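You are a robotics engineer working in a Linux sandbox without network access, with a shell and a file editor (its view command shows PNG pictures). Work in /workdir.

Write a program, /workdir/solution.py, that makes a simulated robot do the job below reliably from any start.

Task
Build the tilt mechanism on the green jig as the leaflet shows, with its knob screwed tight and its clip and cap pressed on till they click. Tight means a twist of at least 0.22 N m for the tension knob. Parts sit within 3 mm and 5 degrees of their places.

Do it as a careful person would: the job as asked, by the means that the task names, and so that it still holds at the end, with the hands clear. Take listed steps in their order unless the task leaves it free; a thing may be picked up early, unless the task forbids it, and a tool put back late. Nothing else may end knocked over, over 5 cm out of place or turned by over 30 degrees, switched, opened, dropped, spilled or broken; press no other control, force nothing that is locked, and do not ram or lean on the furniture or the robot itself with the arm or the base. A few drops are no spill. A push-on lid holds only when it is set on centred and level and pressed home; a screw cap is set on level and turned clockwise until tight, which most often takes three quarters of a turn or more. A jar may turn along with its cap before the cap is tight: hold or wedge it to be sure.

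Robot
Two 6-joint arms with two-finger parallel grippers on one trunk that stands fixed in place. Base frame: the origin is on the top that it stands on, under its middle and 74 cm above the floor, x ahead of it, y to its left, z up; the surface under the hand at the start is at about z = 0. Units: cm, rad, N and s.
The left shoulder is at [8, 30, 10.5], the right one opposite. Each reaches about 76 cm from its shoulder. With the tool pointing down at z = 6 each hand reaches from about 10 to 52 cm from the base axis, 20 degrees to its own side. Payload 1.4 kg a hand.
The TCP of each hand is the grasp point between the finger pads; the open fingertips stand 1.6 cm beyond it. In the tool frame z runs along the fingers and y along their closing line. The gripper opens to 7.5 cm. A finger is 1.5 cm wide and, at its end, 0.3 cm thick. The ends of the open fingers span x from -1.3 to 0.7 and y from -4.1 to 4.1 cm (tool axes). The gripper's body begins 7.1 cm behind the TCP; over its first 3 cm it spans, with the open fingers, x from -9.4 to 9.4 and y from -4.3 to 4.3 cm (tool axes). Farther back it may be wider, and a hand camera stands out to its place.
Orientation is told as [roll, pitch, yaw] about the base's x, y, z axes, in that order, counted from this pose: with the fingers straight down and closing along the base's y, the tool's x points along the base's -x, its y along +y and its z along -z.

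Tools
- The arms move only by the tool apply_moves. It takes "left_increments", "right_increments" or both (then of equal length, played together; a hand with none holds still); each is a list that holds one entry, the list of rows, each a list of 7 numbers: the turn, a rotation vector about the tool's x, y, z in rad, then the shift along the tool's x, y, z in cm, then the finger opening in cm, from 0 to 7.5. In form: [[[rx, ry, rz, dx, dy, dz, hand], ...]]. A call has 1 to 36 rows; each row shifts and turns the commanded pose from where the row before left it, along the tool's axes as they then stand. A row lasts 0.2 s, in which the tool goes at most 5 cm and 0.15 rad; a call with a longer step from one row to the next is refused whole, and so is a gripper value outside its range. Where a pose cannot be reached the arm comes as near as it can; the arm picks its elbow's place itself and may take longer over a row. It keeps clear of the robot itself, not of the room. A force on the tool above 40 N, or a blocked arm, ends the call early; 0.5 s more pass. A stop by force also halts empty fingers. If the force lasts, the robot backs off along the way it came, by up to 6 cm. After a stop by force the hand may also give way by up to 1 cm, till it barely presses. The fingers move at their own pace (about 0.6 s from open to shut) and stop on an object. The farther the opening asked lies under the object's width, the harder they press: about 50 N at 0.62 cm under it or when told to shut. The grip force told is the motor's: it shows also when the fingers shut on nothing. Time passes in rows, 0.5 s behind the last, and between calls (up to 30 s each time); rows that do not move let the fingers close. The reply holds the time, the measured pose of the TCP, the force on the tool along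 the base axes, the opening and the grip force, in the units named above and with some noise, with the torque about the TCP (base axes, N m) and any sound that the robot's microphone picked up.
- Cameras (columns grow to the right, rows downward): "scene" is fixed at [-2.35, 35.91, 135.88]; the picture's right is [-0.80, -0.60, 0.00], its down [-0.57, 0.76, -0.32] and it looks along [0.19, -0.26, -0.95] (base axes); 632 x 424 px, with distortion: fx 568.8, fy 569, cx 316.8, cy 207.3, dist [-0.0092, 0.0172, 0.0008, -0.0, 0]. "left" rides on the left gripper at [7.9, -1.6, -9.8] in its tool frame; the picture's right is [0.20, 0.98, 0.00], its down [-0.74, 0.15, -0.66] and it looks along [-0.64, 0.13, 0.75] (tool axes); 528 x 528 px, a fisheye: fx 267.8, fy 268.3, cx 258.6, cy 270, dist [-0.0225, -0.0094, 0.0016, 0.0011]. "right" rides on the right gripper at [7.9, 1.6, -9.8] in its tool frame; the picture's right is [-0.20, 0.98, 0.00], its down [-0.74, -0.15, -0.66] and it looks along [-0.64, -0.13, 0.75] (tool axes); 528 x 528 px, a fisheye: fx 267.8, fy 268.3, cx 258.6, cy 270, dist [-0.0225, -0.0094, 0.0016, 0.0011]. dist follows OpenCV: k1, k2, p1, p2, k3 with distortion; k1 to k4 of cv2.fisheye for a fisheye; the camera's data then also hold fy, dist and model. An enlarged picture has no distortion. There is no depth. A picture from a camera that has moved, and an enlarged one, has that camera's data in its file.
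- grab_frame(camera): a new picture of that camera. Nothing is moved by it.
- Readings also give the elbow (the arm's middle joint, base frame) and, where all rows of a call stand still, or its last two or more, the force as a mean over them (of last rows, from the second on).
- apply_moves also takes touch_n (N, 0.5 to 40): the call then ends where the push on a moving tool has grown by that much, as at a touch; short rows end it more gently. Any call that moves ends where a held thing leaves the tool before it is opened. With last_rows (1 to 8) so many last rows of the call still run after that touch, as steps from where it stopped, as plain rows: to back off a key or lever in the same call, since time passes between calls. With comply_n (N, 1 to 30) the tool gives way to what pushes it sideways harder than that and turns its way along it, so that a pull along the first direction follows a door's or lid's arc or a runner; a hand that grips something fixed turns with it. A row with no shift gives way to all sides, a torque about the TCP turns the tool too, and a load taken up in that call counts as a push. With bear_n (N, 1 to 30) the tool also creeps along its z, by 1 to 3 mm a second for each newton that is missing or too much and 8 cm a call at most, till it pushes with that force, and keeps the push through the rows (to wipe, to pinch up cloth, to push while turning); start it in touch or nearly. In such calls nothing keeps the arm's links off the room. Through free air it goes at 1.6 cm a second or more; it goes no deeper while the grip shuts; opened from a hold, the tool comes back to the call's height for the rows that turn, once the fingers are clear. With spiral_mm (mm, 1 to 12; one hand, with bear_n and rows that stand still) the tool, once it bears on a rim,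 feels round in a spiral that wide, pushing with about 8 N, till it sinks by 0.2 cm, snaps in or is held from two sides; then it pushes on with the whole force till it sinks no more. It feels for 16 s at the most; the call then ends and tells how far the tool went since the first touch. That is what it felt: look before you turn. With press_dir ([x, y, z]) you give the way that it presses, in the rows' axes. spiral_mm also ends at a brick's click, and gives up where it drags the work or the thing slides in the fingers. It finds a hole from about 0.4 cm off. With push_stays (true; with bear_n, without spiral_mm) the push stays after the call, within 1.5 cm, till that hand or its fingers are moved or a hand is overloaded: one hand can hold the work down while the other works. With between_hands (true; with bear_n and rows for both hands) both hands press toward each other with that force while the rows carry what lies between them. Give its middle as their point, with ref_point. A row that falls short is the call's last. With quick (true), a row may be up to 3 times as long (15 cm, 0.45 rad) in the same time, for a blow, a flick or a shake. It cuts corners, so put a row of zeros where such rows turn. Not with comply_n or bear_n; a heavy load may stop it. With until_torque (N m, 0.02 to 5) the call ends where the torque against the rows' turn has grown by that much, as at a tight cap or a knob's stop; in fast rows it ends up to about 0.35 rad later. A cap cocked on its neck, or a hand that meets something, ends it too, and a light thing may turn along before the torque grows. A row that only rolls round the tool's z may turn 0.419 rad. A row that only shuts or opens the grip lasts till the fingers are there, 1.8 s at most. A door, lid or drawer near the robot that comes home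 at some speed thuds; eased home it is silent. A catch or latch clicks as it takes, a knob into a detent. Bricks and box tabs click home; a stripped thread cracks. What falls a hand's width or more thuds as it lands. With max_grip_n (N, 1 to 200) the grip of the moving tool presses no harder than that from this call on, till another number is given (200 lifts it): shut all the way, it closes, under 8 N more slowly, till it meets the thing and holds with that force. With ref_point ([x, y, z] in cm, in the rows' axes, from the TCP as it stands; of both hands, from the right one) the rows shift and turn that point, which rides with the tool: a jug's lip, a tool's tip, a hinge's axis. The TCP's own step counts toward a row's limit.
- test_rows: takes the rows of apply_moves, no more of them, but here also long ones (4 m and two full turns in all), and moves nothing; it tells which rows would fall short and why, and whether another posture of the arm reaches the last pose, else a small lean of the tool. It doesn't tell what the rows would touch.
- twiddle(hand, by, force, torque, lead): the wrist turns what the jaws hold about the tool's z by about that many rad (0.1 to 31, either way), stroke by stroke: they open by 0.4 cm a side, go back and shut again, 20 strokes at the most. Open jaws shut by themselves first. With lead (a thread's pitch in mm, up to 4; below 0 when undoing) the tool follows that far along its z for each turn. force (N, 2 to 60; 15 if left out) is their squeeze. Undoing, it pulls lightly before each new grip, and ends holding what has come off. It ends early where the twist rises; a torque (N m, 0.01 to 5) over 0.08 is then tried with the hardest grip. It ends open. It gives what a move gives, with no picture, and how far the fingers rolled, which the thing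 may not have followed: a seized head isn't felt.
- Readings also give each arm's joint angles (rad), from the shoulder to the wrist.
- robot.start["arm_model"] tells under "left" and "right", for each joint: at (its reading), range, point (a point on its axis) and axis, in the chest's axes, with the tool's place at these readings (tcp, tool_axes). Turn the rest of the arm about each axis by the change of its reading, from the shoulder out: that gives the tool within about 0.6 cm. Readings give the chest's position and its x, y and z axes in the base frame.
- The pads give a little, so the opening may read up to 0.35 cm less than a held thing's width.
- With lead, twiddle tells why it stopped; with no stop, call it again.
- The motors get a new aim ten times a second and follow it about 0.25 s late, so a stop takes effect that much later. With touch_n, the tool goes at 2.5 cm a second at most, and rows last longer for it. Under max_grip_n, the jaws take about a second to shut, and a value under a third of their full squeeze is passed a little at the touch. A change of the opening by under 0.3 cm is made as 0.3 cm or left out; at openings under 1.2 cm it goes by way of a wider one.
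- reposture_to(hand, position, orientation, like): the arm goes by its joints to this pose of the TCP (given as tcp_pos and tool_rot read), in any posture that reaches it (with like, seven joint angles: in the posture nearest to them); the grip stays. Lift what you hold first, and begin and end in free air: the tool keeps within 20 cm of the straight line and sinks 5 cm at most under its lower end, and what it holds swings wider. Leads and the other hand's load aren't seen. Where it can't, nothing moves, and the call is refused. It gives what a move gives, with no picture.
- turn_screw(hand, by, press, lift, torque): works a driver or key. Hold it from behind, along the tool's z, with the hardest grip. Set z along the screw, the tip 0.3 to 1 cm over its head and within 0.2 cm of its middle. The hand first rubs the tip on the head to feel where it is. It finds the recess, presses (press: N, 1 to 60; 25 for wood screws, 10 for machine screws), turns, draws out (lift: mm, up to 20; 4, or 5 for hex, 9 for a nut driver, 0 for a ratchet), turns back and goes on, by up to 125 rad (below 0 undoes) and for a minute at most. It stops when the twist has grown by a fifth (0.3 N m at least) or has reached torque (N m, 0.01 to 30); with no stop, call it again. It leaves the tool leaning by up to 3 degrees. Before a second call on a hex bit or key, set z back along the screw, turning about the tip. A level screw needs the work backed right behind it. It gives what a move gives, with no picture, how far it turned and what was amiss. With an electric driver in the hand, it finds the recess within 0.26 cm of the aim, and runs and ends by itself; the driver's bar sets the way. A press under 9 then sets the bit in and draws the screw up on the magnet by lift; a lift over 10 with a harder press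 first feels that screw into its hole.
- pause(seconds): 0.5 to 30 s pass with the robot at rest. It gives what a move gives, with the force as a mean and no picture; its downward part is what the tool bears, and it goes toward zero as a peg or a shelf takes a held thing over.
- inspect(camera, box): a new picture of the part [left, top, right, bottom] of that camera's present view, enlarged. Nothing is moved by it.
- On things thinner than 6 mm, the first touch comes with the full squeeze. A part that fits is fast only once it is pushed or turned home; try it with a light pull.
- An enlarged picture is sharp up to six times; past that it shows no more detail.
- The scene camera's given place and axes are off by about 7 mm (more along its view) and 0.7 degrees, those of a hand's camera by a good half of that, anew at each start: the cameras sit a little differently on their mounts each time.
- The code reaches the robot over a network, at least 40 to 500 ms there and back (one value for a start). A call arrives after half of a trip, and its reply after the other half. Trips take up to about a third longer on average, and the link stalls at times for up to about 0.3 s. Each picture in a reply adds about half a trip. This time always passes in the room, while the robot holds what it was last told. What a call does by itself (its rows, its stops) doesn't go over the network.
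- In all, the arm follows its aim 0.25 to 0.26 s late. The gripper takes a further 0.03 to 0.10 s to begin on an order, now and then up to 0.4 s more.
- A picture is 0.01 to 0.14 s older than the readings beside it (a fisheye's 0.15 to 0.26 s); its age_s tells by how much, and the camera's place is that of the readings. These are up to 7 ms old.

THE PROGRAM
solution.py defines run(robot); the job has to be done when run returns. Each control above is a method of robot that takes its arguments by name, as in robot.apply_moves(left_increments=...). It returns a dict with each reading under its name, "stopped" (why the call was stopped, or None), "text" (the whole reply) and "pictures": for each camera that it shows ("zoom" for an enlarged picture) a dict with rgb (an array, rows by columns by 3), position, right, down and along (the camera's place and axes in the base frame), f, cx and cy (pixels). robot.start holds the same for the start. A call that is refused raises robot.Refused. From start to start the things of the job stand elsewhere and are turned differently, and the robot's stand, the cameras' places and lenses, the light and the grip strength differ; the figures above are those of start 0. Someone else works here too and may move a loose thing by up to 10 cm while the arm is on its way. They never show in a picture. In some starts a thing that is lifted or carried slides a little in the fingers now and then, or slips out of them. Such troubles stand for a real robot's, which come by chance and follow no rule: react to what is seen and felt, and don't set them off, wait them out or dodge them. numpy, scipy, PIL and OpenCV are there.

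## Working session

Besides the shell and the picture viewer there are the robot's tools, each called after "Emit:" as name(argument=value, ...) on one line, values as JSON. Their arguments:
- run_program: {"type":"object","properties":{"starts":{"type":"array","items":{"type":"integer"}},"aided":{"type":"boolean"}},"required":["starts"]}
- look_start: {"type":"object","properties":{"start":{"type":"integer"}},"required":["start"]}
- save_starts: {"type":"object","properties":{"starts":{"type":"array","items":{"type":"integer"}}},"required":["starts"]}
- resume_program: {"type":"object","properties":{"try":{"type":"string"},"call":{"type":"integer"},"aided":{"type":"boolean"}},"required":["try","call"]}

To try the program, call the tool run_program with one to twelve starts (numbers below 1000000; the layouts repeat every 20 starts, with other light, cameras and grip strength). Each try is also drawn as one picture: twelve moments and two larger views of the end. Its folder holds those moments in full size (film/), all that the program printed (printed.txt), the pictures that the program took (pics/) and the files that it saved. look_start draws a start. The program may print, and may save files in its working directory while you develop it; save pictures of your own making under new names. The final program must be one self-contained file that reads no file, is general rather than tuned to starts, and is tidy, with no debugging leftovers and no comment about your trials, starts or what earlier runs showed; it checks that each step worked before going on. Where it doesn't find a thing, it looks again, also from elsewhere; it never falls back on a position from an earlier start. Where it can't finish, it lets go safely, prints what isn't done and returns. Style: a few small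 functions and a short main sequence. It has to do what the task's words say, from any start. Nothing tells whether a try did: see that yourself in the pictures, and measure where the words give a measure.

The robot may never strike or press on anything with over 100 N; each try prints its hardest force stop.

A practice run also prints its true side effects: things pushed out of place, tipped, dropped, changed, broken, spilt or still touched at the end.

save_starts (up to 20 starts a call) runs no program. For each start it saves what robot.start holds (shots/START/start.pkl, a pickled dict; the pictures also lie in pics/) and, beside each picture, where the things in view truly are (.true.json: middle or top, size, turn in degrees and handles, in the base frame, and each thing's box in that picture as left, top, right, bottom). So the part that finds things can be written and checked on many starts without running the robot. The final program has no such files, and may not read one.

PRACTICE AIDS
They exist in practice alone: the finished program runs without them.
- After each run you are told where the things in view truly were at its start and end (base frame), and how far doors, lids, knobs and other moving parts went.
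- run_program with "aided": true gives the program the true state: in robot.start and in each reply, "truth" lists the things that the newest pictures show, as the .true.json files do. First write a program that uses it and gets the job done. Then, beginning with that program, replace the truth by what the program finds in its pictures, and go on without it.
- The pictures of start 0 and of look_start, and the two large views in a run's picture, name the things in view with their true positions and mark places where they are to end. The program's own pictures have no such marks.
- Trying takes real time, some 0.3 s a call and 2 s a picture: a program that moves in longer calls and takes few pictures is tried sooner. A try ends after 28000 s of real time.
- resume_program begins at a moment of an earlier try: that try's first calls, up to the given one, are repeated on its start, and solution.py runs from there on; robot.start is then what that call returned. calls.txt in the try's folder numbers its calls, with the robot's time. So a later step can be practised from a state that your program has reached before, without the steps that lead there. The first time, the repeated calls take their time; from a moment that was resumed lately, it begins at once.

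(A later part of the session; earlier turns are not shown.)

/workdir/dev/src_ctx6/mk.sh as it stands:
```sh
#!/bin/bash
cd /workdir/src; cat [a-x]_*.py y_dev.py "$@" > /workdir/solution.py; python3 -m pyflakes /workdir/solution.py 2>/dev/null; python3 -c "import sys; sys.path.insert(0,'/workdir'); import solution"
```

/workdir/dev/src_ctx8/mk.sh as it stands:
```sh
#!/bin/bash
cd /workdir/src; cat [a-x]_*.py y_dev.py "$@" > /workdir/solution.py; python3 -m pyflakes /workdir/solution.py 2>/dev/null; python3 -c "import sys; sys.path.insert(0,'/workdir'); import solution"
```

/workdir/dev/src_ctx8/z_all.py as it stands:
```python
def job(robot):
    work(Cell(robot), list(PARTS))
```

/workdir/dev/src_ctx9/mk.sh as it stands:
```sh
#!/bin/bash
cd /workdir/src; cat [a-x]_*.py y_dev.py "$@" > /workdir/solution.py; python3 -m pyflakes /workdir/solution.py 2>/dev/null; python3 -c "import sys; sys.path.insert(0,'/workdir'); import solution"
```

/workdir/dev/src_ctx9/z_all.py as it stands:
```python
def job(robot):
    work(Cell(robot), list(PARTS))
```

```bash
cd /workdir/src; cat h_hand.py i_job.py y_dev.py z_all.py z_drop.py
```

```text
# ---------------------------------------------------------------- handling a part

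STIFFNESS = 12.0
PADS = np.array([0.2, 0.0, 1.0])
NOSE = {PIN: 8.25 * X}
FIXED = np.r_[[0.02] * 3, [0.5] * 3]
IN_HAND = np.array([0.01, 0.03, 0.02, 0.15, 0.03, 0.1])
SLID = np.array([0.02, 0.15, 0.04, 0.6, 0.05, 0.6])


def sight(cell, arm, part, guess, reach):
    """Fits a part near its guessed pose in new pictures of the hand camera."""
    arm.rest()
    pictures = close_ups(arm, part, guess, reach)
    fit = locate(part.shape, pictures, guess, part.spread(guess, arm.height_error), reach, blockers=cell.shapes(part))
    fit.pose = part.turned_like(fit.pose, guess)
    note("sight", part.name, fit.share, fit.count, gap(guess, fit.pose), fit.pose[2, 3])
    show(pictures[-1], (part.shape, fit.pose))
    return fit


def grip_spread(tool, place, spread):
    """The covariance of a held part's pose, from a spread that is told about the pads, in the tool's axes."""
    link = np.kron(np.eye(2), tool[:3, :3])
    link[3:, :3] = np.cross(tool[:3, :3].T, place[:3, 3] - carry(tool, PADS)).T
    return link @ np.diag(spread ** 2) @ link.T


class Load:
    """A part in a hand: its pose in the tool's frame, where it is to go, and the jig's pose as that arm sees it."""

    def __init__(self, part, plan, origin):
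        self.part, self.arm, self.hold, self.goal, self.seats = part, plan.arm, plan.hold, plan.goal, plan.seats
        held = inv(self.arm.tool) @ origin @ plan.tilt
        self.held = self.taken = shifted(held, -Y * carry(held, plan.hold.point)[1])
        self.jig, self.origin, self.grasp, self.arm.sounds = np.eye(4), origin @ plan.tilt, inv(held), []

    @property
    def pose(self):
        return self.arm.tool @ self.held

    @property
    def clicked(self):
        """Whether the part has snapped in, and hasn't popped out again."""
        return "snap" in "".join(self.arm.sounds).split("pop")[-1]

    def tool_at(self, shift):
        """The tool's pose when the part is this far from its goal."""
        return self.jig @ shifted(self.goal, shift) @ inv(self.held)

    def offset(self):
        return gap(self.jig @ self.goal, self.pose)[3:] @ self.jig[:3, :3]

    def left(self):
        """How far the part still has to go along its way."""
        return -self.offset() @ self.part.way

    def astray(self):
        return norm(np.cross(self.offset(), self.part.way))

    def check(self):
        if not 0.8 * self.hold.width - 0.1 < self.arm.width < self.hold.width + 0.4:
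            raise Trouble(f"the {self.part.name} isn't between the fingers")

    def refit(self, pictures, others):
        """Finds how the part sits in the fingers; only a clearly better fit shows that it has slid."""
        shape, tool = self.part.shape, self.arm.tool
        taken = tool @ self.taken
        fit = refine(shape, pictures, self.pose, grip_spread(tool, taken, IN_HAND), (0.15, 0.1, 0.06, 0.05), others, taken)
        angles = (0.05, 0.12, 0.2, 0.3, 0.42, 0.55, 0.7, 0.85)[:8 if self.part.size > 4 else 3]
        swung = [tool @ pivoted(PADS, angle * way) @ self.held for angle in angles for way in (Y, -Y)]
        slid = locate(shape, pictures, self.pose, grip_spread(tool, self.pose, SLID), 0.9, swung, others)
        has_slid = merit(slid) > 1.2 * merit(fit) + 8
        note("   refit", fit.share, fit.count, gap(self.taken, inv(tool) @ fit.pose), "slid", slid.share, slid.count, gap(self.taken, inv(tool) @ slid.pose), "TAKEN" * bool(has_slid))
        self.held = inv(tool) @ (slid if has_slid else fit).pose
        if has_slid:
            self.taken = self.held
        if norm(rotvec(self.grasp @ self.held)) > 0.35:
            raise Trouble(f"the {self.part.name} has swung round in the fingers")


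def hover(cell, part, due):
    """Brings a hand over the part; where it has been moved, finds it again and plans anew."""
    for _ in range(5):
        find(cell, [part], lookouts(cell))
        if part not in cell.places:
            raise Impasse(f"the {part.name} is nowhere to be seen")
        expected = cell.places[part]
        plan = plan_carry(cell.arms, part, expected, cell.obstacles(part), due)
        if plan is None:
            note("NO PLAN", part.name, expected[:3, 3], part.disorder(expected))
            cell.doubt(part)
            continue
        arm = plan.arm
        note("plan", part.name, plan.cost, plan.arm.name, plan.hold.width, heading(cell.places[part] @ plan.grasp @ pose(axes=DOWN)), np.arccos(-plan.grasp[2, 2]), plan.goal[:3, 3], rotvec(plan.tilt), 'goal tilt', np.arccos(np.clip(plan.goal[2, 2], -1, 1)), plan.seats)
        arm.fingers(plan.hold.width + play_at(part, expected))
        cell.travel(arm, withdrawn(arm, plan.tool_on(expected)))
        arm.rest()
        place = search(cell, arm, part, expected)
        if place is None:
            cell.doubt(part)
            continue
        cell.remember(part, part.turned_like(place, expected))
        note("hover", gap(expected, cell.places[part]))
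        moved = norm(gap(expected, cell.places[part]) * [12, 12, 12, 1, 1, 1])
        if moved < 2.5 and part.disorder(place) == part.disorder(expected):
            return plan
    raise Impasse(f"the {part.name} lies where no hand gets at it")


def pick(cell, part, plan):
    """Takes up the part that the hand is over."""
    arm, place = plan.arm, cell.places[part]
    for back, within in ((2.0, 0.3), (0.0, 0.1)):
        arm.settle(backed(plan.tool_on(place), back), within)
        fit = sight(cell, arm, part, place, 0.6)
        if fit.share < 0.25 or norm(gap(place, fit.pose)[3:]) > 1.0:
            raise Trouble(f"the {part.name} is no longer under the hand")
        place = fit.pose
    arm.settle(plan.tool_on(place), 0.2)
    if norm(arm.error(plan.tool_on(place))[3:]) > 1.0:
        raise Trouble(f"the hand doesn't get down to the {part.name}")
    if arm.force[2] > TOUCH:
        arm.move(np.r_[0, 0, 0, (arm.force[2] - 4) / STIFFNESS * Z])
    load = Load(part, plan, place)
    arm.fingers(0, max_grip_n=plan.hold.force)
    arm.rest()
    note("grip", arm.width, arm.reply[arm.name + "_gripper_force"], arm.force, load.held[:3, 3])
    if arm.width < EMPTY:
        cell.doubt(part)
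    load.check()
    cell.load = load
    arm.glide(shifted(arm.tool, lift_off(part, place, cell.obstacles(part))))
    arm.rest()
    load.check()
    del cell.places[part]
    pictures = close_ups(arm, part, load.pose, 0.5)
    load.refit(pictures, cell.shapes())
    show(pictures[-1], (part.shape, load.pose))
    return load


def let_go(cell):
    """Opens the fingers a little and draws them back."""
    load, cell.load = cell.load, None
    load.arm.fingers(load.hold.width + 0.9, max_grip_n=200)
    cell.places[load.part] = load.goal
    load.arm.glide(withdrawn(load.arm, load.arm.tool))


def set_down(cell, place):
    """Puts the held part down at this place off the jig; where it has swung, the table turns it back."""
    load = cell.load
    hanging = -carry(place @ load.grasp @ load.held, load.part.shape.skin)[:, 2].min()
    load.goal, load.jig = place, np.eye(4)
    if hanging > 0.7 or load.arm.solve(load.tool_at(RAISE * Z))[1] < 0.02:
        load.held = inv(load.grasp)
    cell.travel(load.arm, load.tool_at((RAISE + max(0.0, hanging)) * Z))
    load.arm.glide(load.tool_at(0.8 * Z))
    load.arm.settle(load.tool_at(0.1 * Z), 0.2, pace=0.4)
    let_go(cell)
    if place[2, 2] < 0.99 and place[2, 3] < 3:
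        cell.places[load.part] = load.part.laid(place)


def observe(cell, load, point):
    """Finds the jig and the held part in new pictures."""
    arm, part = load.arm, load.part
    arm.rest()
    load.check()
    pictures = [arm.look(), arm.look(point, 4.0)]
    others = [(shape, load.jig @ place) for shape, place in cell.shapes(JIG)]
    seen = refine(JIG.shape, pictures, load.jig, FIXED, (0.4, 0.25, 0.15, 0.1, 0.06, 0.05), others + [(part.shape, load.pose)])
    load.jig = seen.pose
    note("   jig", seen.share, seen.count, gap(np.eye(4), load.jig))
    load.refit(pictures if part.size > 4 else pictures[::-1], [(shape, load.jig @ place) for shape, place in cell.shapes()])
    load.pictures = pictures


def align(cell, load, shift):
    """Brings the held part near its goal plus shift, by sight."""
    for _ in range(4):
        observe(cell, load, carry(load.jig @ shifted(load.goal, shift), NOSE.get(load.part, 0 * X)))
        miss = gap(load.arm.tool, load.tool_at(shift))
        note("align", "miss", miss, judge(load.part, load.pose, load.jig))
        if norm(miss * [8, 8, 8, 1, 1, 1]) < 0.3:
            break
        load.arm.settle(load.tool_at(shift), 0.15, pace=0.7)
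    show(load.pictures[1], (JIG.shape, load.jig), (load.part.shape, load.pose)); show(load.pictures[0], (JIG.shape, load.jig), (load.part.shape, load.pose)); del load.pictures


def rub(arm, way, angle, reach):
    """Moves the hand to and fro across the way that it pushes."""
    across = rot(way * angle) @ circle(way, 1)[0]
    arm.play([shifted(arm.aim, reach * np.sin(row * np.pi / 4) * across) for row in range(1, 9)])


def slide_in(load, aside, until):
    """Steers the part to its mouth and feeds it on till it is that far from its seat, with a few rubs where it catches."""
    arm, way = load.arm, load.part.way
    ahead, lag = arm.error(shifted(arm.tool, way))[3:], 0.4 + 0.45 * norm(way[:2])
    hanging, rubs = min(0.0, gap(arm.reading, arm.aim)[3:] @ ahead), 0
    for _ in range(70):
        load.check()
        left, behind = load.left(), gap(arm.reading, arm.aim)[3:] @ ahead - hanging
        note("   push", left, "lag", behind, "off", gap(load.jig @ load.goal, load.pose), arm.force, arm.width)
        patience = 1 if left < until + 0.3 else 2 if left > load.part.mouth - 0.4 else 6
        if left < until + 0.1 or (behind > lag and rubs >= patience) or load.astray() > 1.3:
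            break
        if behind > lag:
            rub(arm, ahead / norm(ahead), 1.57 * rubs + 0.5 * (rubs // 2), 0.3 + 0.04 * rubs)
            rubs += 1
        elif left > load.part.mouth + 0.1:
            arm.move(np.r_[0, 0, 0, 0.2 * ahead] + 0.6 * arm.error(load.tool_at(aside - left * way)), 0.3)
        else:
            arm.move(np.r_[0, 0, 0, ahead * min(0.5, lag + 0.15 - behind)], 0.3)
    return left < until + 0.5


def press(load, most, far):
    """Pushes the part's way till it clicks, the tool has gone that far, trails its command by most or slides aside."""
    arm, way = load.arm, load.part.way
    start, ahead = arm.tool, arm.error(shifted(arm.tool, way))[3:]
    for _ in range(30):
        behind, gone = gap(arm.reading, arm.aim)[3:] @ ahead, gap(start, arm.tool)[3:]
        note("   press", gone @ way, far, "lag", behind, "off", gap(start, arm.tool), arm.force, arm.width)
        aside = gone - way * (gone @ way)
        if behind > most or gone @ way > far or norm(aside) > 0.9 or load.clicked:
            break
        if not arm.move(arm.error(shifted(arm.tool, 0.3 * way - 0.6 * aside * (norm(aside) > 0.25))), 0.3):
            break


# ---------------------------------------------------------------- the steps of the job

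TIGHT = 0.55
PROUD = {CLIP: 1.5, KNOB: 0.6, CAP: 0.3}
PUSH = {PIN: 1.2, CLIP: 2.3, CAP: 1.3}
PECKS = 0.16 * np.array(sorted(itertools.product(range(-3, 4), range(-2, 3)), key=lambda at: np.hypot(0.8 * at[0], at[1]))[:17])


def peck_offsets(load):
    """Offsets at which to try the part, first along the line of sight, which the camera judges least well."""
    way = load.part.way
    if load.part is CLIP:
        return list(np.outer((0, 0, -1, 1, -2, 2, -3, 3, 0), 0.14 * X))
    across = np.cross(way, carry(load.pose, NOSE.get(load.part, 0 * X)) - (load.arm.tool @ load.arm.mount())[:3, 3])
    return list(PECKS @ [np.cross(across, way), across] / norm(across))


def feed(cell, load, aside):
    """Aims the held part at its seat and feeds it in; tells whether it has gone in."""
    arm, part = load.arm, load.part
    proud = PROUD.get(part, 0.0)
    arm.glide(load.tool_at(part.before(0.9) + aside), 1.0)
    align(cell, load, part.before(0.7) + aside)
    for station in (part.mouth - 1.0, 3.3) if part is HOUSING else ():
        slide_in(load, aside, station)
        observe(cell, load, carry(load.pose, -5.7 * X))
        if load.left() > station + 0.6:
            return False
        arm.settle(load.tool_at(load.offset()), 0.08, np.array([1, 1, 0]))
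    if not slide_in(load, aside, proud):
        return False
    press(load, PUSH.get(part, 0.5), load.left() + 0.5)
    arm.glide(arm.tool)
    observe(cell, load, carry(load.jig, load.goal[:3, 3]))
    note("FED", part.name, load.left(), load.clicked, gap(load.jig @ load.goal, load.pose), judge(part))
    show(load.pictures[1], (JIG.shape, load.jig), (load.part.shape, load.pose)); del load.pictures
    return load.clicked or (load.left() < min(proud, 0.6) + (0.3 if part is CAP else 0.6) and load.astray() < 0.9)


def insert(cell, load):
    """Brings the held part into its seat. Where it jams, draws it back; where it misses, aims a little aside."""
    arm, part = load.arm, load.part
    cell.travel(arm, load.tool_at(part.before(1.3)))
    offsets = peck_offsets(load)
    for _ in range(len(offsets)):
        note("PECK", part.name, offsets[0])
        if feed(cell, load, offsets[0]):
            return
        if part is CLIP or load.left() > part.mouth - 0.6:
            offsets.pop(0)
        arm.glide(shifted(arm.tool, (load.left() - part.mouth - 1.3) * part.way), 0.7)
    raise Trouble(f"the {part.name} doesn't go into its seat")


def circling(cell, load, tool):
    """The tool's pose turned clockwise about the stud, in steps of 0.07 rad, as far as the arm can take it."""
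    axis = load.jig @ pose(STUD)
    tools = np.array([axis @ flat(yaw=-0.07 * step) @ inv(axis) @ tool for step in range(40)])
    good = (load.arm.reach(tools)[1] > 0.12) & (clearance(tools, hand_shapes(load.arm, 6.0), cell.obstacles(KNOB)) > 0.5)
    return tools[:np.argmin(np.r_[good, False])]


def nearest(stroke, tool):
    return np.argmin(norm(gap(stroke, tool)[:, :3], axis=1))


def tighten(arm, stroke):
    """Turns on in small steps along the stroke while the twist is high; tells whether the knob got tight."""
    for count, tool in enumerate(stroke[nearest(stroke, arm.tool) + 1:]):
        arm.trace(tool[None])
        arm.rest()
        note("   twist", arm.torque, gap(arm.reading, arm.aim), arm.width)
        if arm.torque[2] > TIGHT or (count > 1 and arm.torque[2] < TIGHT / 3):
            break
    return arm.torque[2] > TIGHT


def screw(cell, load):
    """Turns the knob down the stud, stroke by stroke, until it is tight."""
    arm = load.arm
    grips = [load.jig @ hand_pose(STUD + 11.6 * Z, yaw, 0.45) @ pose(-TIPS) for yaw in np.arange(-0.6, 2.4, 0.1)]
    stroke = max((circling(cell, load, tool) for tool in grips), key=len)
    note("stroke", len(stroke), len(stroke) and heading(stroke[0] @ pose(axes=DOWN)))
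    if len(stroke) < 6:
        raise Trouble("the hand can't turn the tension knob")
    first = circling(cell, load, shifted(arm.tool, -0.4 * Z))
    if len(first) > 2:
        arm.trace(first[2::2], until_torque=0.35)
    for _ in range(int(60 / 0.07 / len(stroke))):
        arm.glide(arm.tool)
        arm.fingers(6.0)
        arm.trace(shifted(stroke, 0.3 * Z)[nearest(stroke, arm.tool)::-2])
        arm.fingers(0)
        free = arm.trace(stroke[2::2], until_torque=0.35)
        note("turned", free, arm.torque, gap(arm.reading, arm.aim), arm.width)
        load.check()
        if not free and tighten(arm, stroke):
            return
    raise Trouble("the tension knob doesn't get tight")


def thumb(cell, load):
    """Pushes a part that has been let go on into its seat, with the shut fingertips."""
    arm, part, way = load.arm, load.part, load.part.way
    back = carry(load.goal, (-2.1, 0, -0.3) if part is PIN else part.shape.skin[:, 2].max() * Z)
    yaw = heading(load.goal @ load.grasp @ pose(axes=DOWN))
    tools = np.array([load.jig @ hand_pose(back, yaw, lean) @ pose(-TIPS) for lean in np.arange(0.05, 0.6, 0.05)])
    leaning = 0.1 * np.arange(len(tools)) * (-1 if part is PIN else 1)
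    tool = tools[np.argmin(strain(arm, tools, -way, 0.0, cell.obstacles(part)) + leaning)]
    arm.fingers(0)
    if part is PIN:
        cell.travel(arm, withdrawn(arm, shifted(tool, -2.5 * way)))
    arm.glide(shifted(tool, -2.5 * way))
    arm.settle(shifted(tool, -1.3 * way), 0.1)
    press(load, PUSH[part] + 0.5, 2.5)
    note("THUMB", part.name, load.clicked, gap(tool, arm.tool), judge(part))
    arm.glide(shifted(arm.tool, -2.0 * way))
    arm.glide(withdrawn(arm, arm.tool))


def confirm(cell, load):
    """Checks that the part that has been let go is home: a push fit by its click, a loose part by sight."""
    part = load.part
    if part in (CLIP, CAP):
        for _ in range(2):
            if not load.clicked:
                thumb(cell, load)
        if not load.clicked:
            raise Trouble(f"the {part.name} doesn't click")
    elif part is not KNOB:
        seat = load.jig @ load.goal
        fit = sight(cell, load.arm, part, seat, 0.6)
        note("CONFIRM", part.name, fit.share, gap(seat, fit.pose), judge(part))
        if fit.share < 0.65 * LEAST_SHARE[part] or norm(gap(seat, fit.pose)[3:]) > 0.8:
            raise Trouble(f"the {part.name} hasn't stayed in its seat")


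def fetch(cell, part):
    """Takes the part in a grip that serves for fitting it, by way of the table if need be; None if it lies in its seat."""
    for _ in range(5):
        plan = hover(cell, part, True)
        if part not in (PIN, *PROUD) and part.sits(cell.places[part]):
            note("SITS", part.name, judge(part))
            cell.places[part] = part.seat
            return None
        load = pick(cell, part, plan)
        practice_drop(part)
        if load.seats:
            return load
        set_down(cell, load.goal)
        if not part.disorder(load.goal):
            cell.fallen.discard(part)
    raise Trouble(f"the {part.name} can't be brought into a good grip")


def build_in(cell, part):
    """Fetches the part and fits it, unless it is found lying in its seat."""
    load = fetch(cell, part)
    if load:
        checkpoint(part.name + " held", cell)
        insert(cell, load)
        if part is KNOB:
            screw(cell, load)
        load.arm.glide(load.arm.tool)
        let_go(cell)
        confirm(cell, load)
        cell.built[part] = load


def put_aside(cell, part):
    load = pick(cell, part, hover(cell, part, False))
    set_down(cell, load.goal)


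def in_the_way(cell, part):
    """The later parts that lie where this one will reach out over the table."""
    later = [other for other in PARTS[PARTS.index(part) + 1:] if other in cell.places]
    return [other for other in later
            if part.shape.distance(carry(inv(part.seat) @ cell.places[other], other.shape.skin)).min() < 1.2]


def free_hands(cell):
    """After a mishap, puts back what is still held and lifts the open hands off the work."""
    load = cell.load
    if load and load.arm.width > EMPTY:
        inside = load.astray() < 3 and load.left() < load.part.mouth + 1
        load.arm.glide(shifted(load.arm.tool, (load.left() - load.part.mouth - 1.5) * load.part.way if inside else Z), 0.7)
        set_down(cell, load.origin)
    cell.load = None
    for arm in cell.arms:
        if arm.grip == 0:
            arm.fingers(arm.width + 1.0, max_grip_n=200)
        if arm.tool[2, 3] < 15:
            arm.glide(withdrawn(arm, arm.tool))


def recover(cell, part):
    """Makes ready for a new try. Where the clip has balked, the pin may not be quite home."""
    balked = part is CLIP and cell.load and cell.load.arm.width > EMPTY
    cell.fallen.add(part)
    free_hands(cell)
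    if balked:
        thumb(cell, cell.built[PIN])


def persist(cell, step, part):
    """Does a step with a part; after a mishap, finds the part and tries anew."""
    mishaps = 0
    while True:
        try:
            if mishaps:
                recover(cell, part)
            else:
                take_stock(cell, part)
            return step(cell, part)
        except Trouble as trouble:
            note("TROUBLE", trouble)
            mishaps += 3 if isinstance(trouble, Impasse) else 1
            if mishaps >= 6:
                raise
            print(f"Trying again: {trouble}.")


def prepare(cell):
    """Finds the jig, calibrates both arms on it, and finds the parts."""
    survey(cell)
    for arm in cell.arms:
        study_fingers(arm)
    for arm in cell.arms:
        study_jig(cell, arm)
        note('flaws', arm.flaws / FLAW_SPREAD)
    find(cell, SEARCH_ORDER, lookouts(cell))


def stand_clear(robot, cell):
    """Puts down what is still held and takes both hands away from the work, as far as that goes."""
    for step in (free_hands, free_hands, *(functools.partial(Cell.park, arm=arm) for arm in cell.arms)):
        try:
            step(cell)
        except (Trouble, robot.Refused) as trouble:
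            print(f"While clearing the hands: {trouble}.")


def work(robot, cell, todo):
    try:
        if JIG not in cell.places: prepare(cell)
        while todo:
            checkpoint(todo[0].name, cell)
            for other in in_the_way(cell, todo[0]):
                persist(cell, put_aside, other)
            persist(cell, build_in, todo[0])
            todo.pop(0)
    except (Trouble, robot.Refused) as trouble:
        print(f"Stopped: {trouble}. Not fitted: {', '.join(part.name for part in todo)}.")
    stand_clear(robot, cell)

import pickle as _pk, time as _tm, os as _os
np.set_printoptions(precision=2, suppress=True, linewidth=220)
_T0 = _tm.time(); _LOG = []; _N = [0]
def _fmt(a):
    if isinstance(a, np.ndarray):
        if a.shape == (6,): a = np.r_[np.degrees(a[:3]), a[3:]]
        return '[' + ' '.join(f'{v:.2f}' for v in a.ravel()) + ']'
    return f'{a:.2f}' if isinstance(a, float) else str(a)
def note(*args):
    with open('notes.txt', 'a') as f: f.write(f'{len(_LOG):4d} ' + ' '.join(_fmt(a) for a in args) + '\n')
def overlay(pic, *items):
    im = (255 * (pic.data['rgb'] / 255.) ** .7).astype(np.uint8)
    for j, (shape, T) in enumerate(items):
        m, uv, n = pic.outline(shape, T)
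        for p, q in zip(uv, n):
            t = np.array([-q[1], q[0]]) * 1.0
            cv2.line(im, tuple(((p - t) * 16).astype(int)), tuple(((p + t) * 16).astype(int)), [(255, 0, 255), (0, 255, 255), (255, 255, 0)][j % 3], 1, cv2.LINE_AA, 4)
    return im
def show(pic, *items):
    _os.makedirs('ov', exist_ok=True); _N[0] += 1
    cv2.imwrite(f'ov/{len(_LOG):04d}_{_N[0]:03d}.jpg', overlay(pic, *items)[:, :, ::-1], [1, 92])
def dump_scene(pic):
    _os.makedirs('ov', exist_ok=True); cv2.imwrite(f'ov/{len(_LOG):04d}_000.jpg', np.clip(np.exp(pic.tone) - 16, 0, 255).astype(np.uint8)[:, :, ::-1])
DROP = dict(parts=set())
def practice_drop(part):
    if part in DROP['parts']: DROP['parts'].remove(part); DROP['now'] = 1 if DROP['rng'].random() < DROP.get('early', 0.6) else int(DROP['rng'].integers(3, 16))
class Spy:
    """Logs every call; can first replay the log of an earlier try."""
    def __init__(s, robot, replay=None, upto=0):
        s.robot, s.start, s.old = robot, robot.start, []
        if replay:
            s.start, old = _pk.load(open(replay, 'rb')); s.old = old[:upto]
        s.Refused = getattr(robot, 'Refused', Exception)
    def __getattr__(s, name):
        def call(**kw):
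            if len(_LOG) < len(s.old):
                n, k, r = s.old[len(_LOG)]
                assert n == name, (len(_LOG), n, name)
                r = dict(r)
                if r.get('pictures'): r['pictures'] = {c: dict(p, rgb=cv2.imdecode(p['rgb'], 1)) for c, p in r['pictures'].items()}
            elif name == 'apply_moves' and DROP.get('now') and not DROP.update(now=DROP['now'] - 1) and not DROP['now']:
                key = next(iter(kw)); rows = [list(x) for x in kw[key][0]]; k = DROP['rng'].integers(0, len(rows)); rows += [[0.0] * 7] * 3
                for row in rows[k:]: row[6] = 7.5 if len(rows) > 7 else min(7.5, _LOG[-1][2].get(key[:-10] + 'grip_width', 5) + 1.2)
                s.robot.apply_moves(**{key: [rows[:k + 3]]})
                r = dict(s.robot.apply_moves(**{key: [[[0] * 7]]}), stopped='practice'); note('PRACTICE DROP at row', k, 'of', len(rows))
            else:
                r = getattr(s.robot, name)(**kw)
            keep = dict(r)
            if r.get('pictures'): keep['pictures'] = {c: dict(p, rgb=cv2.imencode('.png', p['rgb'])[1]) for c, p in r['pictures'].items()}
            _LOG.append((name, kw, keep)); judge.feed(r)
            extra = [l for l in r['text'].split('\n') if not l.startswith(('time', 'left_', 'right_', 'chest', 'left joints allow', 'right joints allow', 'stops so far')) and l.strip()]
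            if name not in ('grab_frame', 'inspect', 'test_rows') and extra: note('   >>', name, ' | '.join(extra)[:300])
            return r
        return call
    def save(s):
        _pk.dump((s.start, _LOG), open('calls.pkl', 'wb'))
        note('real time', _tm.time() - _T0, 'cpu', _tm.process_time())
def _named():
    g = dict(globals()); d = {k: v for k, v in g.items() if isinstance(v, (Part, Shape)) or (isinstance(v, type) and v.__module__ == Part.__module__)}
    for p in PARTS:
        d[p.name + '.shape'] = p.shape
        for i, h in enumerate(p.holds + p.falls.holds): d[f'{p.name}.{i}'] = h
    return d
def checkpoint(tag, *state):
    ids = {id(v): k for k, v in _named().items()}
    class P(_pk.Pickler):
        def persistent_id(s, o): return 'robot' if isinstance(o, Spy) else ids.get(id(o))
    _os.makedirs('cp', exist_ok=True); note('CHECKPOINT', tag)
    with open(f'cp/{len(_LOG)}.pkl', 'wb') as f: P(f).dump(state)
def restore(robot, run, call):
    import glob
    d = dict(_named(), robot=robot)
    class U(_pk.Unpickler):
        def persistent_load(s, k): return d[k]
    _LOG.extend([('old', {}, {})] * call)
    robot.start = _pk.load(open(glob.glob(f'/workdir/runs/{run}*/calls.pkl')[0], 'rb'))[0]
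    judge.jig = None; judge.feed(robot.start)
    return U(open(glob.glob(f'/workdir/runs/{run}*/cp/{call}.pkl')[0], 'rb')).load()
def true_places(start):
    t = {x['name']: x for x in start['truth']}
    jig = pose([*t['mounting plate']['centre'][:2], 0]); out = {}
    for part in PARTS:
        x = t.get(part.name)
        if x is None: continue
        turn, off = {'height lever': (90, 5.4), 'rocker housing': (0, 6.3), 'pivot pin': (90, -3.35), 'pin clip': (90, 0)}.get(part.name, (0, 0))
        out[part] = inv(jig) @ flat([*x['centre'][:2], part.lying], np.radians(x['yaw'] + turn)) @ pose([off, 0, 0])
    return jig, out

class _Judge:
    """True state beside an estimate, in aided runs."""
    base = np.eye(4); truth = {}; jig = None
    def feed(s, r):
        for t in r.get('truth') or []:
            s.truth[t['name']] = t
            if t['name'] == 'mounting plate' and s.jig is None: s.jig = np.array([*t['centre'][:2], 0])
    def __call__(s, thing, place=None, jig=None):
        t = s.truth.get(thing.name)
        if t is None or s.jig is None: return ''
        c = np.array(t['centre']) - s.jig
        if jig is not None:
            lo, hi = thing.shape.skin.min(0), thing.shape.skin.max(0)
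            return f"est-true {_fmt(carry(inv(jig) @ place, (lo + hi) / 2) - c)} tilt {t['tilt']}"
        if place is None: return f"TRUE {_fmt(c)} yaw {t['yaw']} tilt {t['tilt']}"
        T = true_places(dict(truth=[t, dict(name='mounting plate', centre=s.jig)]))[1][thing]
        d = norm(carry(T, thing.middle) - carry(place, thing.middle))
        return f"{'RIGHT' if d < 2 else 'WRONG'} {d:.2f} {np.degrees(wrap(heading(place) - heading(T), 2 * np.pi / thing.symmetry)) if thing.symmetry < 9 else 0:.1f}"
judge = _Judge()
def run(robot):
    spy = Spy(robot); judge.truth = {}; judge.jig = None; judge.feed(robot.start)
    try: job(spy)
    finally: spy.save()

def job(robot):
    work(robot, Cell(robot), list(PARTS))

def job(robot):
    seed = 1 + int(robot.start['pictures']['scene']['rgb'].sum())
    DROP.clear(); DROP['rng'] = rng = np.random.default_rng(seed)
    DROP['parts'] = {p for p in PARTS if rng.random() < 0.4}
    note('DROPS', [p.name for p in PARTS if p in DROP['parts']])
    work(robot, Cell(robot), list(PARTS))
```

```bash
cd /workdir/src; ./mk.sh z_all.py
```

```text
(no output)
```

Emit:
run_program(starts=[185,193,187,190], aided=true)

```text
start 185: the program ran to its end; ended at 2020 s after 770 calls; force stops 0; side effects: none; picture: runs/032_start185/film.png
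truly, at the start (base frame, cm): rubber stop middle [29.2, 19.1, 0.7], turned -41.0 degrees; height lever middle [41.5, 44.1, 0.7], turned -74.0 degrees; rocker housing middle [21.9, 26.5, 2.6], turned 86.0 degrees; pivot pin middle [39.4, -3.9, 2.6], turned -91.0 degrees; spring cup middle [48.3, -10.1, 0.6], turned 8.0 degrees; tension spring middle [27.7, -8.0, 2.0], turned -85.0 degrees; thrust disc middle [28.2, -30.7, 0.5], turned 8.0 degrees; pin clip middle [39.4, -8.7, 3.8], turned -91.0 degrees; tension knob middle [21.9, -2.1, 1.5], turned 91.0 degrees; knob cap middle [43.1, 32.3, 0.9], turned -33.0 degrees; mounting plate middle [41.4, 13.0, 6.6], turned -90.0 degrees; tilt mechanism leaflet middle [63.6, 26.1, 13.3], turned -86.0 degrees; pin rest middle [39.5, -6.3, 1.4], turned -91.0 degrees; stock box middle [68.9, -33.0, 5.0], turned -92.0 degrees; stock box middle [69.9, 60.0, 4.5], turned -87.0 degrees
truly, at the end (base frame, cm): rubber stop middle [41.4, 20.4, 2.0], turned -28.0 degrees; height lever middle [36.0, 17.0, 2.0], turned -90.0 degrees; rocker housing middle [16.9, 26.3, 2.6], turned 66.0 degrees; pivot pin middle [39.4, -3.9, 2.6], turned -91.0 degrees; spring cup middle [48.3, -10.1, 0.6], turned 8.0 degrees; tension spring middle [27.7, -8.0, 2.0], turned -85.0 degrees; thrust disc middle [28.2, -30.7, 0.5], turned 8.0 degrees; pin clip middle [39.4, -8.7, 3.8], turned -91.0 degrees; tension knob middle [21.9, -2.1, 1.5], turned 91.0 degrees; knob cap middle [43.1, 32.3, 0.9], turned -33.0 degrees
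Trying again: the rocker housing has slipped out of the fingers.
Trying again: the rocker housing lies where no hand gets at it.
Stopped: the rocker housing lies where no hand gets at it. Not fitted: rocker housing, pivot pin, pin clip, spring cup, tension spring, thrust disc, tension knob, knob cap.

start 193: the program ran to its end; ended at 1358 s after 898 calls; force stops 0; side effects: none; picture: runs/032_start193/film.png
truly, at the start (base frame, cm): rubber stop middle [34.1, 26.2, 0.7], turned -14.0 degrees; height lever middle [18.3, 42.7, 0.7], turned 71.0 degrees; rocker housing middle [21.5, 31.5, 2.6], turned -10.0 degrees; pivot pin middle [34.9, -13.6, 2.6], turned -64.0 degrees; spring cup middle [22.9, -9.0, 0.6], turned -103.0 degrees; tension spring middle [43.8, -29.6, 2.0], turned 142.0 degrees; thrust disc middle [22.0, -22.9, 0.5], turned -24.0 degrees; pin clip middle [37.2, -17.9, 3.8], turned -64.0 degrees; tension knob middle [22.0, 5.3, 1.5], turned 97.0 degrees; knob cap middle [27.6, 13.3, 0.9], turned -117.0 degrees; pin rest middle [36.1, -15.7, 1.4], turned -64.0 degrees; mounting plate middle [41.4, 8.0, 6.6], turned -90.0 degrees; tilt mechanism leaflet middle [65.4, 11.9, 13.3], turned -92.0 degrees; stock box middle [68.9, -38.0, 5.0], turned -92.0 degrees; stock box middle [69.9, 55.0, 4.5], turned -87.0 degrees
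truly, at the end (base frame, cm): height lever middle [35.9, 12.0, 2.0], turned -90.0 degrees; rocker housing middle [41.5, 8.2, 5.4], turned -90.0 degrees; pivot pin middle [41.5, 7.5, 3.9], turned -89.0 degrees; spring cup middle [41.4, 1.8, 6.0], turned -87.0 degrees; tension spring middle [41.5, 1.7, 7.7], turned 171.0 degrees; thrust disc middle [41.4, 1.8, 10.1], turned -9.0 degrees; pin clip middle [45.3, 7.5, 4.1], turned -90.0 degrees; tension knob middle [41.4, 1.8, 12.1], turned 62.0 degrees; knob cap middle [41.4, 1.8, 13.7], turned -147.0 degrees
Trying again: the rocker housing has slipped out of the fingers.

start 187: the program ran to its end; ended at 1211 s after 786 calls; force stops 0; side effects: none; picture: runs/032_start187/film.png
truly, at the start (base frame, cm): rubber stop middle [24.9, 17.1, 0.7], turned 97.0 degrees; height lever middle [32.2, 27.4, 0.7], turned 171.0 degrees; rocker housing middle [43.5, 25.8, 2.6], turned -107.0 degrees; pivot pin middle [39.6, -19.9, 2.6], turned -77.0 degrees; spring cup middle [23.6, -28.8, 0.6], turned 15.0 degrees; tension spring middle [50.0, -19.8, 2.0], turned -150.0 degrees; thrust disc middle [32.4, -38.0, 0.5], turned 1.0 degrees; pin clip middle [40.8, -24.6, 3.8], turned -77.0 degrees; tension knob middle [23.1, 1.1, 1.5], turned 161.0 degrees; knob cap middle [16.5, 28.2, 0.9], turned 89.0 degrees; pin rest middle [40.3, -22.3, 1.4], turned -77.0 degrees; mounting plate middle [41.4, -2.0, 6.6], turned -90.0 degrees; stock box middle [69.9, 45.0, 4.5], turned -87.0 degrees; stock box middle [68.9, -48.0, 5.0], turned -92.0 degrees; tilt mechanism leaflet middle [66.8, -2.0, 13.3], turned -90.0 degrees
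truly, at the end (base frame, cm): height lever middle [35.9, 2.0, 2.0], turned -90.0 degrees; rocker housing middle [41.4, -1.9, 5.4], turned -91.0 degrees; pivot pin middle [41.4, -2.5, 3.9], turned -91.0 degrees; spring cup middle [41.4, -8.2, 6.0], turned 89.0 degrees; tension spring middle [41.3, -8.3, 7.7], turned -137.0 degrees; thrust disc middle [41.4, -8.2, 10.1], turned 44.0 degrees; pin clip middle [45.2, -2.5, 4.1], turned -90.0 degrees; tension knob middle [41.4, -8.2, 12.1], turned 148.0 degrees; knob cap middle [41.4, -8.2, 13.7], turned -77.0 degrees

start 190: the program ran to its end; ended at 1041 s after 854 calls; force stops 0; side effects: none; picture: runs/032_start190/film.png
truly, at the start (base frame, cm): rubber stop middle [22.7, 30.0, 0.7], turned -92.0 degrees; height lever middle [49.1, 53.2, 0.7], turned 77.0 degrees; rocker housing middle [50.3, 40.9, 2.6], turned 8.0 degrees; pivot pin middle [44.5, -15.7, 2.6], turned -112.0 degrees; spring cup middle [34.3, -33.9, 0.6], turned -102.0 degrees; tension spring middle [21.7, -13.2, 2.0], turned 133.0 degrees; thrust disc middle [22.8, 8.6, 0.5], turned -171.0 degrees; pin clip middle [42.8, -20.3, 3.8], turned -112.0 degrees; tension knob middle [59.3, -19.4, 1.5], turned 76.0 degrees; knob cap middle [24.8, 15.6, 0.9], turned -63.0 degrees; pin rest middle [43.7, -18.1, 1.4], turned -112.0 degrees; mounting plate middle [41.4, 8.0, 6.6], turned -90.0 degrees; stock box middle [68.9, -38.0, 5.0], turned -92.0 degrees; tilt mechanism leaflet middle [65.7, 11.1, 13.3], turned -91.0 degrees; stock box middle [69.9, 55.0, 4.5], turned -87.0 degrees
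truly, at the end (base frame, cm): height lever middle [36.0, 12.0, 2.0], turned -90.0 degrees; rocker housing middle [41.3, 8.1, 5.4], turned -90.0 degrees; pivot pin middle [41.4, 7.5, 3.9], turned -90.0 degrees; spring cup middle [41.4, 1.7, 6.0], turned -42.0 degrees; tension spring middle [41.4, 1.7, 7.7], turned 163.0 degrees; thrust disc middle [41.4, 1.8, 10.1], turned -157.0 degrees; pin clip middle [45.2, 7.4, 4.1], turned -88.0 degrees; tension knob middle [41.4, 1.7, 12.1], turned 49.0 degrees; knob cap middle [41.4, 1.7, 13.7], turned -85.0 degrees
```

```bash
cd /workdir/runs/032_start185; awk '/CHECKPOINT rocker housing/{f=1} f' notes.txt | grep -v '  push\|  press' | cut -c1-220 | head -90
```

```text
 204 CHECKPOINT rocker housing
 209 plan rocker housing 3.79 left 3.73 -2.16 0.05 [-22.00 -4.00 0.00] [0.00 0.00 0.00] goal tilt 0.00 False
 213 examine rocker housing left 0.91 287.59 [-19.28 19.51 -0.09] 86.36 RIGHT 0.34 0.4
 213 hover [-0.10 0.03 -0.04 -0.10 -0.17 -0.06]
 216 sight rocker housing 0.87 263.32 [-0.22 0.08 0.25 -0.03 0.03 0.03] -0.06
 221 sight rocker housing 0.82 240.58 [-0.09 0.16 0.02 -0.01 0.03 0.03] -0.03
 223 grip 3.77 57.10 [-3.20 2.30 0.50] [8.85 -5.05 5.03]
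 226    refit 0.79 224.00 [0.24 0.01 -0.14 -0.02 -0.04 -0.01] slid 0.78 222.96 [0.46 -0.04 -0.14 -0.02 -0.05 -0.02] 
 227    >> apply_moves the left upper arm leant on something, up to 30 N | stopped in row 28 (left hand): the held thing left the tool; the commanded pose is now the measured one
 227 TROUBLE the rocker housing has slipped out of the fingers
 231 guess rocker housing 0.60 [-22.23 19.08 0.00]
 232 fallen rocker housing scene 0.79 295.00 0 est-true [-0.01 -0.01 -0.02] tilt 0 est tilt 0.11
 232 NO PLAN rocker housing [-21.94 18.99 -0.02] 0
 234 guess rocker housing 0.60 [-22.23 19.08 0.00]
 235 fallen rocker housing scene 0.79 295.00 0 est-true [-0.01 -0.01 -0.02] tilt 0 est tilt 0.11
 248 guess rocker housing 0.45 [-22.23 19.08 0.00]
 249 fallen rocker housing left 0.88 271.63 0 est-true [-0.08 0.13 -0.18] tilt 0 est tilt 0.23
 261 guess rocker housing 0.62 [-22.23 18.41 0.00]
 263 fallen rocker housing left 0.89 413.72 0 est-true [-0.03 -0.22 -0.15] tilt 0 est tilt 0.52
 268 guess rocker housing 0.29 [14.06 -66.33 0.00]
 269 fallen rocker housing right 0.27 58.04 0 est-true [33.91 -81.29 -0.01] tilt 0 est tilt 0.00
 285 guess rocker housing 0.58 [-22.23 18.41 0.00]
 286 fallen rocker housing right 0.70 285.06 0 est-true [0.01 -0.27 0.05] tilt 0 est tilt 0.27
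 290 guess rocker housing 0.37 [-26.62 17.88 0.00]
 291 fallen rocker housing right 0.83 166.99 0 est-true [-0.18 0.02 0.51] tilt 0 est tilt 2.02
 291 NO PLAN rocker housing [-22.03 19.09 0.72] 0
 294 guess rocker housing 0.60 [-22.23 19.08 0.00]
 295 fallen rocker housing scene 0.79 297.00 0 est-true [-0.01 -0.02 -0.02] tilt 0 est tilt 0.11
 307 guess rocker housing 0.45 [-22.23 19.08 0.00]
 308 fallen rocker housing left 0.90 275.56 0 est-true [-0.08 0.06 -0.31] tilt 0 est tilt 0.10
 320 guess rocker housing 0.60 [-22.23 18.41 0.00]
 322 fallen rocker housing left 0.90 414.00 0 est-true [-0.05 -0.26 -0.12] tilt 0 est tilt 0.52
 327 guess rocker housing 0.29 [14.72 -66.33 0.00]
 328 fallen rocker housing right 0.27 59.05 0 est-true [34.70 -81.17 0.02] tilt 0 est tilt 0.02
 344 guess rocker housing 0.58 [-22.23 18.41 0.00]
 345 fallen rocker housing right 0.71 291.40 0 est-true [0.03 -0.26 0.03] tilt 0 est tilt 0.24
 349 guess rocker housing 0.38 [-26.62 17.88 0.00]
 350 fallen rocker housing right 0.74 151.15 0 est-true [-0.37 0.46 0.11] tilt 0 est tilt 0.13
 350 NO PLAN rocker housing [-22.38 19.49 0.09] 0
 353 guess rocker housing 0.60 [-22.23 19.08 0.00]
 354 fallen rocker housing scene 0.79 297.00 0 est-true [-0.01 -0.02 -0.01] tilt 0 est tilt 0.10
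 366 guess rocker housing 0.44 [-22.23 19.08 0.00]
 367 fallen rocker housing left 0.89 273.28 0 est-true [-0.12 0.10 -0.17] tilt 0 est tilt 0.20
 379 guess rocker housing 0.61 [-22.23 18.41 0.00]
 381 fallen rocker housing left 0.88 414.00 0 est-true [-0.06 -0.31 -0.12] tilt 0 est tilt 0.53
 386 guess rocker housing 0.27 [14.06 -66.33 0.00]
 387 fallen rocker housing right 0.22 61.03 0 est-true [32.34 -79.85 0.02] tilt 0 est tilt 0.03
 403 guess rocker housing 0.58 [-22.23 18.75 0.00]
 404 fallen rocker housing right 0.70 288.03 0 est-true [0.01 -0.25 0.06] tilt 0 est tilt 0.32
 408 guess rocker housing 0.38 [-26.62 17.88 0.00]
 409 fallen rocker housing right 0.83 171.44 0 est-true [-0.29 -0.15 0.62] tilt 0 est tilt 1.99
 409 HUNCH rocker housing [-22.00 18.68 -0.16]
 409 NO PLAN rocker housing [-22.00 18.68 -0.16] 0
 412 guess rocker housing 0.60 [-22.23 19.08 0.00]
 413 fallen rocker housing scene 0.79 296.00 0 est-true [-0.01 -0.02 -0.02] tilt 0 est tilt 0.10
 425 guess rocker housing 0.46 [-22.23 19.08 0.00]
 426 fallen rocker housing left 0.92 280.71 0 est-true [-0.07 0.07 -0.25] tilt 0 est tilt 0.16
 438 guess rocker housing 0.61 [-22.23 18.41 0.00]
 440 fallen rocker housing left 0.89 414.51 0 est-true [-0.05 -0.33 -0.13] tilt 0 est tilt 0.50
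 445 guess rocker housing 0.29 [14.39 -66.33 0.00]
 446 fallen rocker housing right 0.23 59.36 0 est-true [31.06 -79.78 0.00] tilt 0 est tilt 0.02
 462 guess rocker housing 0.58 [-22.23 18.41 0.00]
 463 fallen rocker housing right 0.71 290.26 0 est-true [-0.00 -0.22 0.02] tilt 0 est tilt 0.35
 467 guess rocker housing 0.40 [-26.63 18.55 0.00]
 468 fallen rocker housing right 0.83 169.24 0 est-true [-0.15 0.04 0.52] tilt 0 est tilt 2.11
 468 guess rocker housing 0.21 [-25.89 11.41 0.00]
 469 fallen rocker housing right 0.33 104.52 2 est-true [-2.95 -8.41 1.49] tilt 0 est tilt 10.14
 469 HUNCH rocker housing [-21.99 18.67 -0.16]
 469 NO PLAN rocker housing [-21.99 18.67 -0.16] 0
 469 TROUBLE the rocker housing lies where no hand gets at it
 472 guess rocker housing 0.60 [-22.23 19.08 0.00]
 473 fallen rocker housing scene 0.79 295.00 0 est-true [-0.01 -0.02 -0.02] tilt 0 est tilt 0.10
 485 guess rocker housing 0.46 [-22.23 19.08 0.00]
 486 fallen rocker housing left 0.89 272.47 0 est-true [-0.09 0.05 -0.22] tilt 0 est tilt 0.24
 498 guess rocker housing 0.63 [-22.23 18.41 0.00]
 500 fallen rocker housing left 0.88 418.43 0 est-true [-0.01 -0.25 -0.09] tilt 0 est tilt 0.46
 505 guess rocker housing 0.28 [14.06 -66.33 0.00]
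 506 fallen rocker housing right 0.27 58.00 0 est-true [32.24 -81.10 0.04] tilt 0 est tilt 0.00
 522 guess rocker housing 0.59 [-22.23 18.75 0.00]
 523 fallen rocker housing right 0.71 289.44 0 est-true [-0.05 -0.30 0.11] tilt 0 est tilt 0.29
 527 guess rocker housing 0.39 [-26.62 18.22 0.00]
 528 fallen rocker housing right 0.73 151.70 0 est-true [-0.35 0.51 0.12] tilt 0 est tilt 0.07
 528 guess rocker housing 0.20 [-25.89 11.41 0.00]
 529 fallen rocker housing right 0.37 119.87 2 est-true [-3.15 -7.60 1.03] tilt 0 est tilt 9.32
 529 HUNCH rocker housing [-21.97 18.76 -0.12]
 529 NO PLAN rocker housing [-21.97 18.76 -0.12] 0
 532 guess rocker housing 0.60 [-22.23 19.08 0.00]
 533 fallen rocker housing scene 0.79 297.00 0 est-true [-0.01 -0.02 -0.02] tilt 0 est tilt 0.11
 545 guess rocker housing 0.46 [-22.23 19.08 0.00]
 546 fallen rocker housing left 0.90 273.86 0 est-true [-0.09 0.11 -0.26] tilt 0 est tilt 0.24
```

View /workdir/runs/032_start185/film.png

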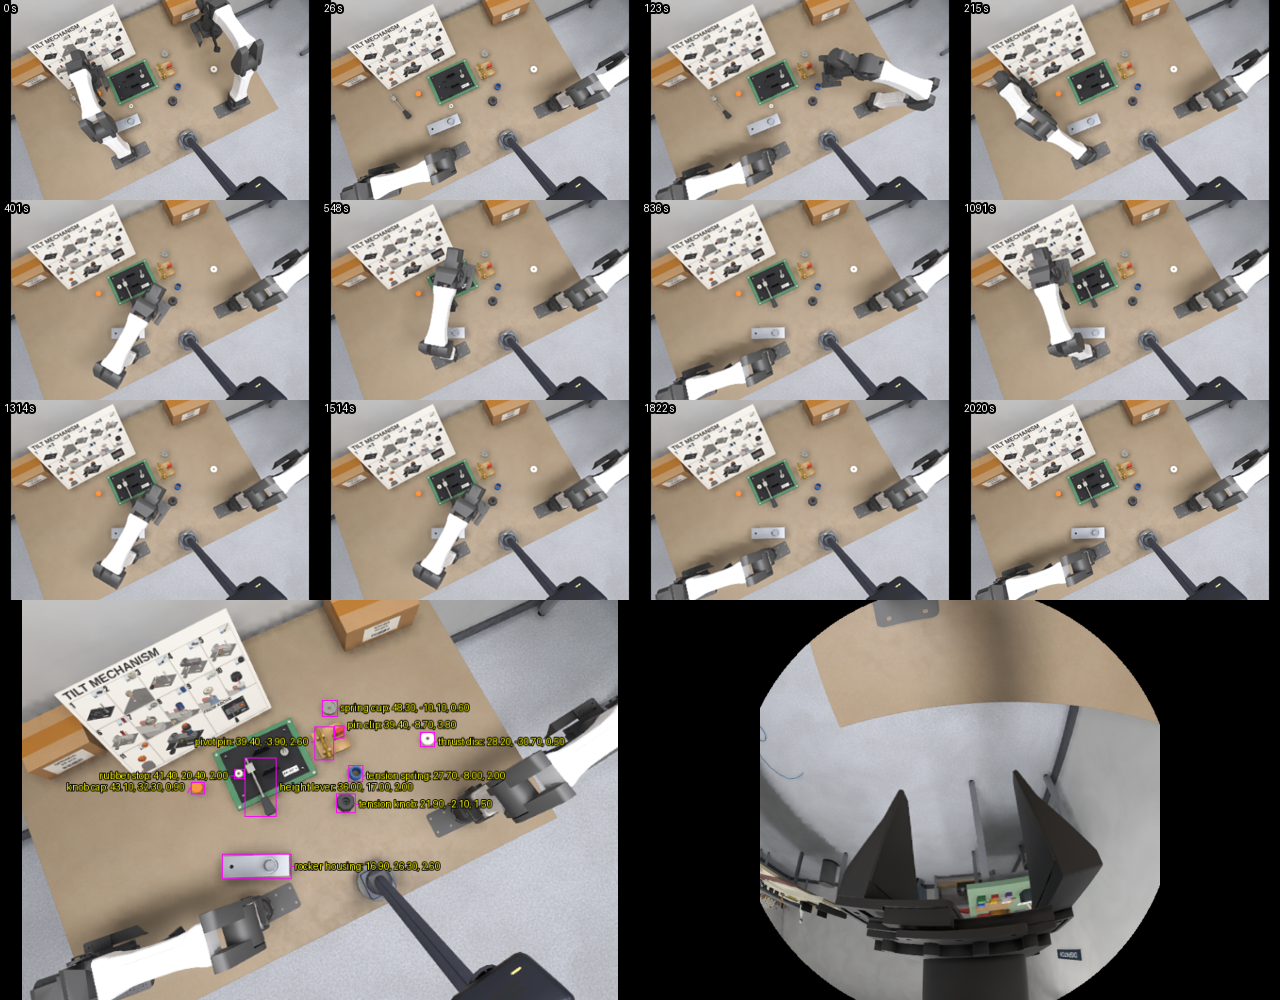

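```bash
cd /workdir/dev; cat calls.py; cat t2.py; python3 calls.py /workdir/runs/032_start185 left 209-229 | cut -c1-260
```

```text
import pickle,sys,numpy as np
s,log=pickle.load(open(f'/workdir/runs/{sys.argv[1]}/calls.pkl','rb')); arm=sys.argv[2]
for rg in sys.argv[3:]:
    a,b=map(int,rg.split('-'))
    for i in range(a-1,b):
        n,k,r=log[i]
        print(i+1,n,[(len(v[0]),v[0][-1]) for kk,v in k.items() if 'incr' in kk],*[r.get(arm+x) for x in('_tcp_pos','_tool_rot','_ft_force','_grip_width')],r.get('time'))
    print()
import sys,json,glob,pickle,time; sys.path.insert(0,'/workdir')
from solution import *
class Rb:
    def test_rows(s,**k): return dict(text="ok")
def fake(s):
    rb=Rb(); rb.start=pickle.load(open(f'/workdir/shots/{s}/start.pkl','rb')); rb.start['truth']=json.load(open(glob.glob(f'/workdir/shots/{s}/pics/*scene*.true.json')[0]))['things']
    cell=Cell(rb); jig,pl=true_places(rb.start); cell.take_origin(jig)
    for k,v in pl.items(): cell.remember(k,v)
    for t in rb.start['truth']:
        T=cell.base@flat([*t['centre'][:2],0],np.radians(t['yaw']+90))
        if 'leaflet' in t['name']: cell.fixtures[LEAFLET]=T
        if 'box' in t['name']: cell.fixtures[Shape().block((-t['size'][1]/2,t['size'][1]/2),(-t['size'][0]/2,t['size'][0]/2),(0,10))]=T
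    return cell
if __name__=='__main__':
  for s in map(int,sys.argv[1:]) if sys.argv[1:] else range(20):
    cell=fake(s); out=[]; t=time.time()
    for part in PARTS:
        txt=part.name.split()[1][:4]
        while part in cell.places:
            p=plan_carry(cell.arms,part,cell.places[part],cell.obstacles(part),True)
            if p is None: txt+=' XXXXX'; break
            txt+=f' {p.cost:.1f}{p.arm.name[0]}{np.arctan2(-p.grasp[0,2]*np.cos(heading(p.grasp@pose(axes=DOWN)))-p.grasp[1,2]*np.sin(heading(p.grasp@pose(axes=DOWN))),-p.grasp[2,2])*-100:.0f}'+('*' if p.hold.cost else '')
            if norm(p.goal[:3,3]-part.seat[:3,3])<.01: break
            cell.places[part]=p.goal
        out.append(txt)
        cell.places[part]=part.seat
    print(f'{s:2d}','|'.join(out),round(time.time()-t),flush=True)Traceback (most recent call last):
  File "/workdir/dev/calls.py", line 2, in <module>
    s,log=pickle.load(open(f'/workdir/runs/{sys.argv[1]}/calls.pkl','rb')); arm=sys.argv[2]
                      ~~~~^^^^^^^^^^^^^^^^^^^^^^^^^^^^^^^^^^^^^^^^^^^^^^^
FileNotFoundError: [Errno 2] No such file or directory: '/workdir/runs//workdir/runs/032_start185/calls.pkl'
```

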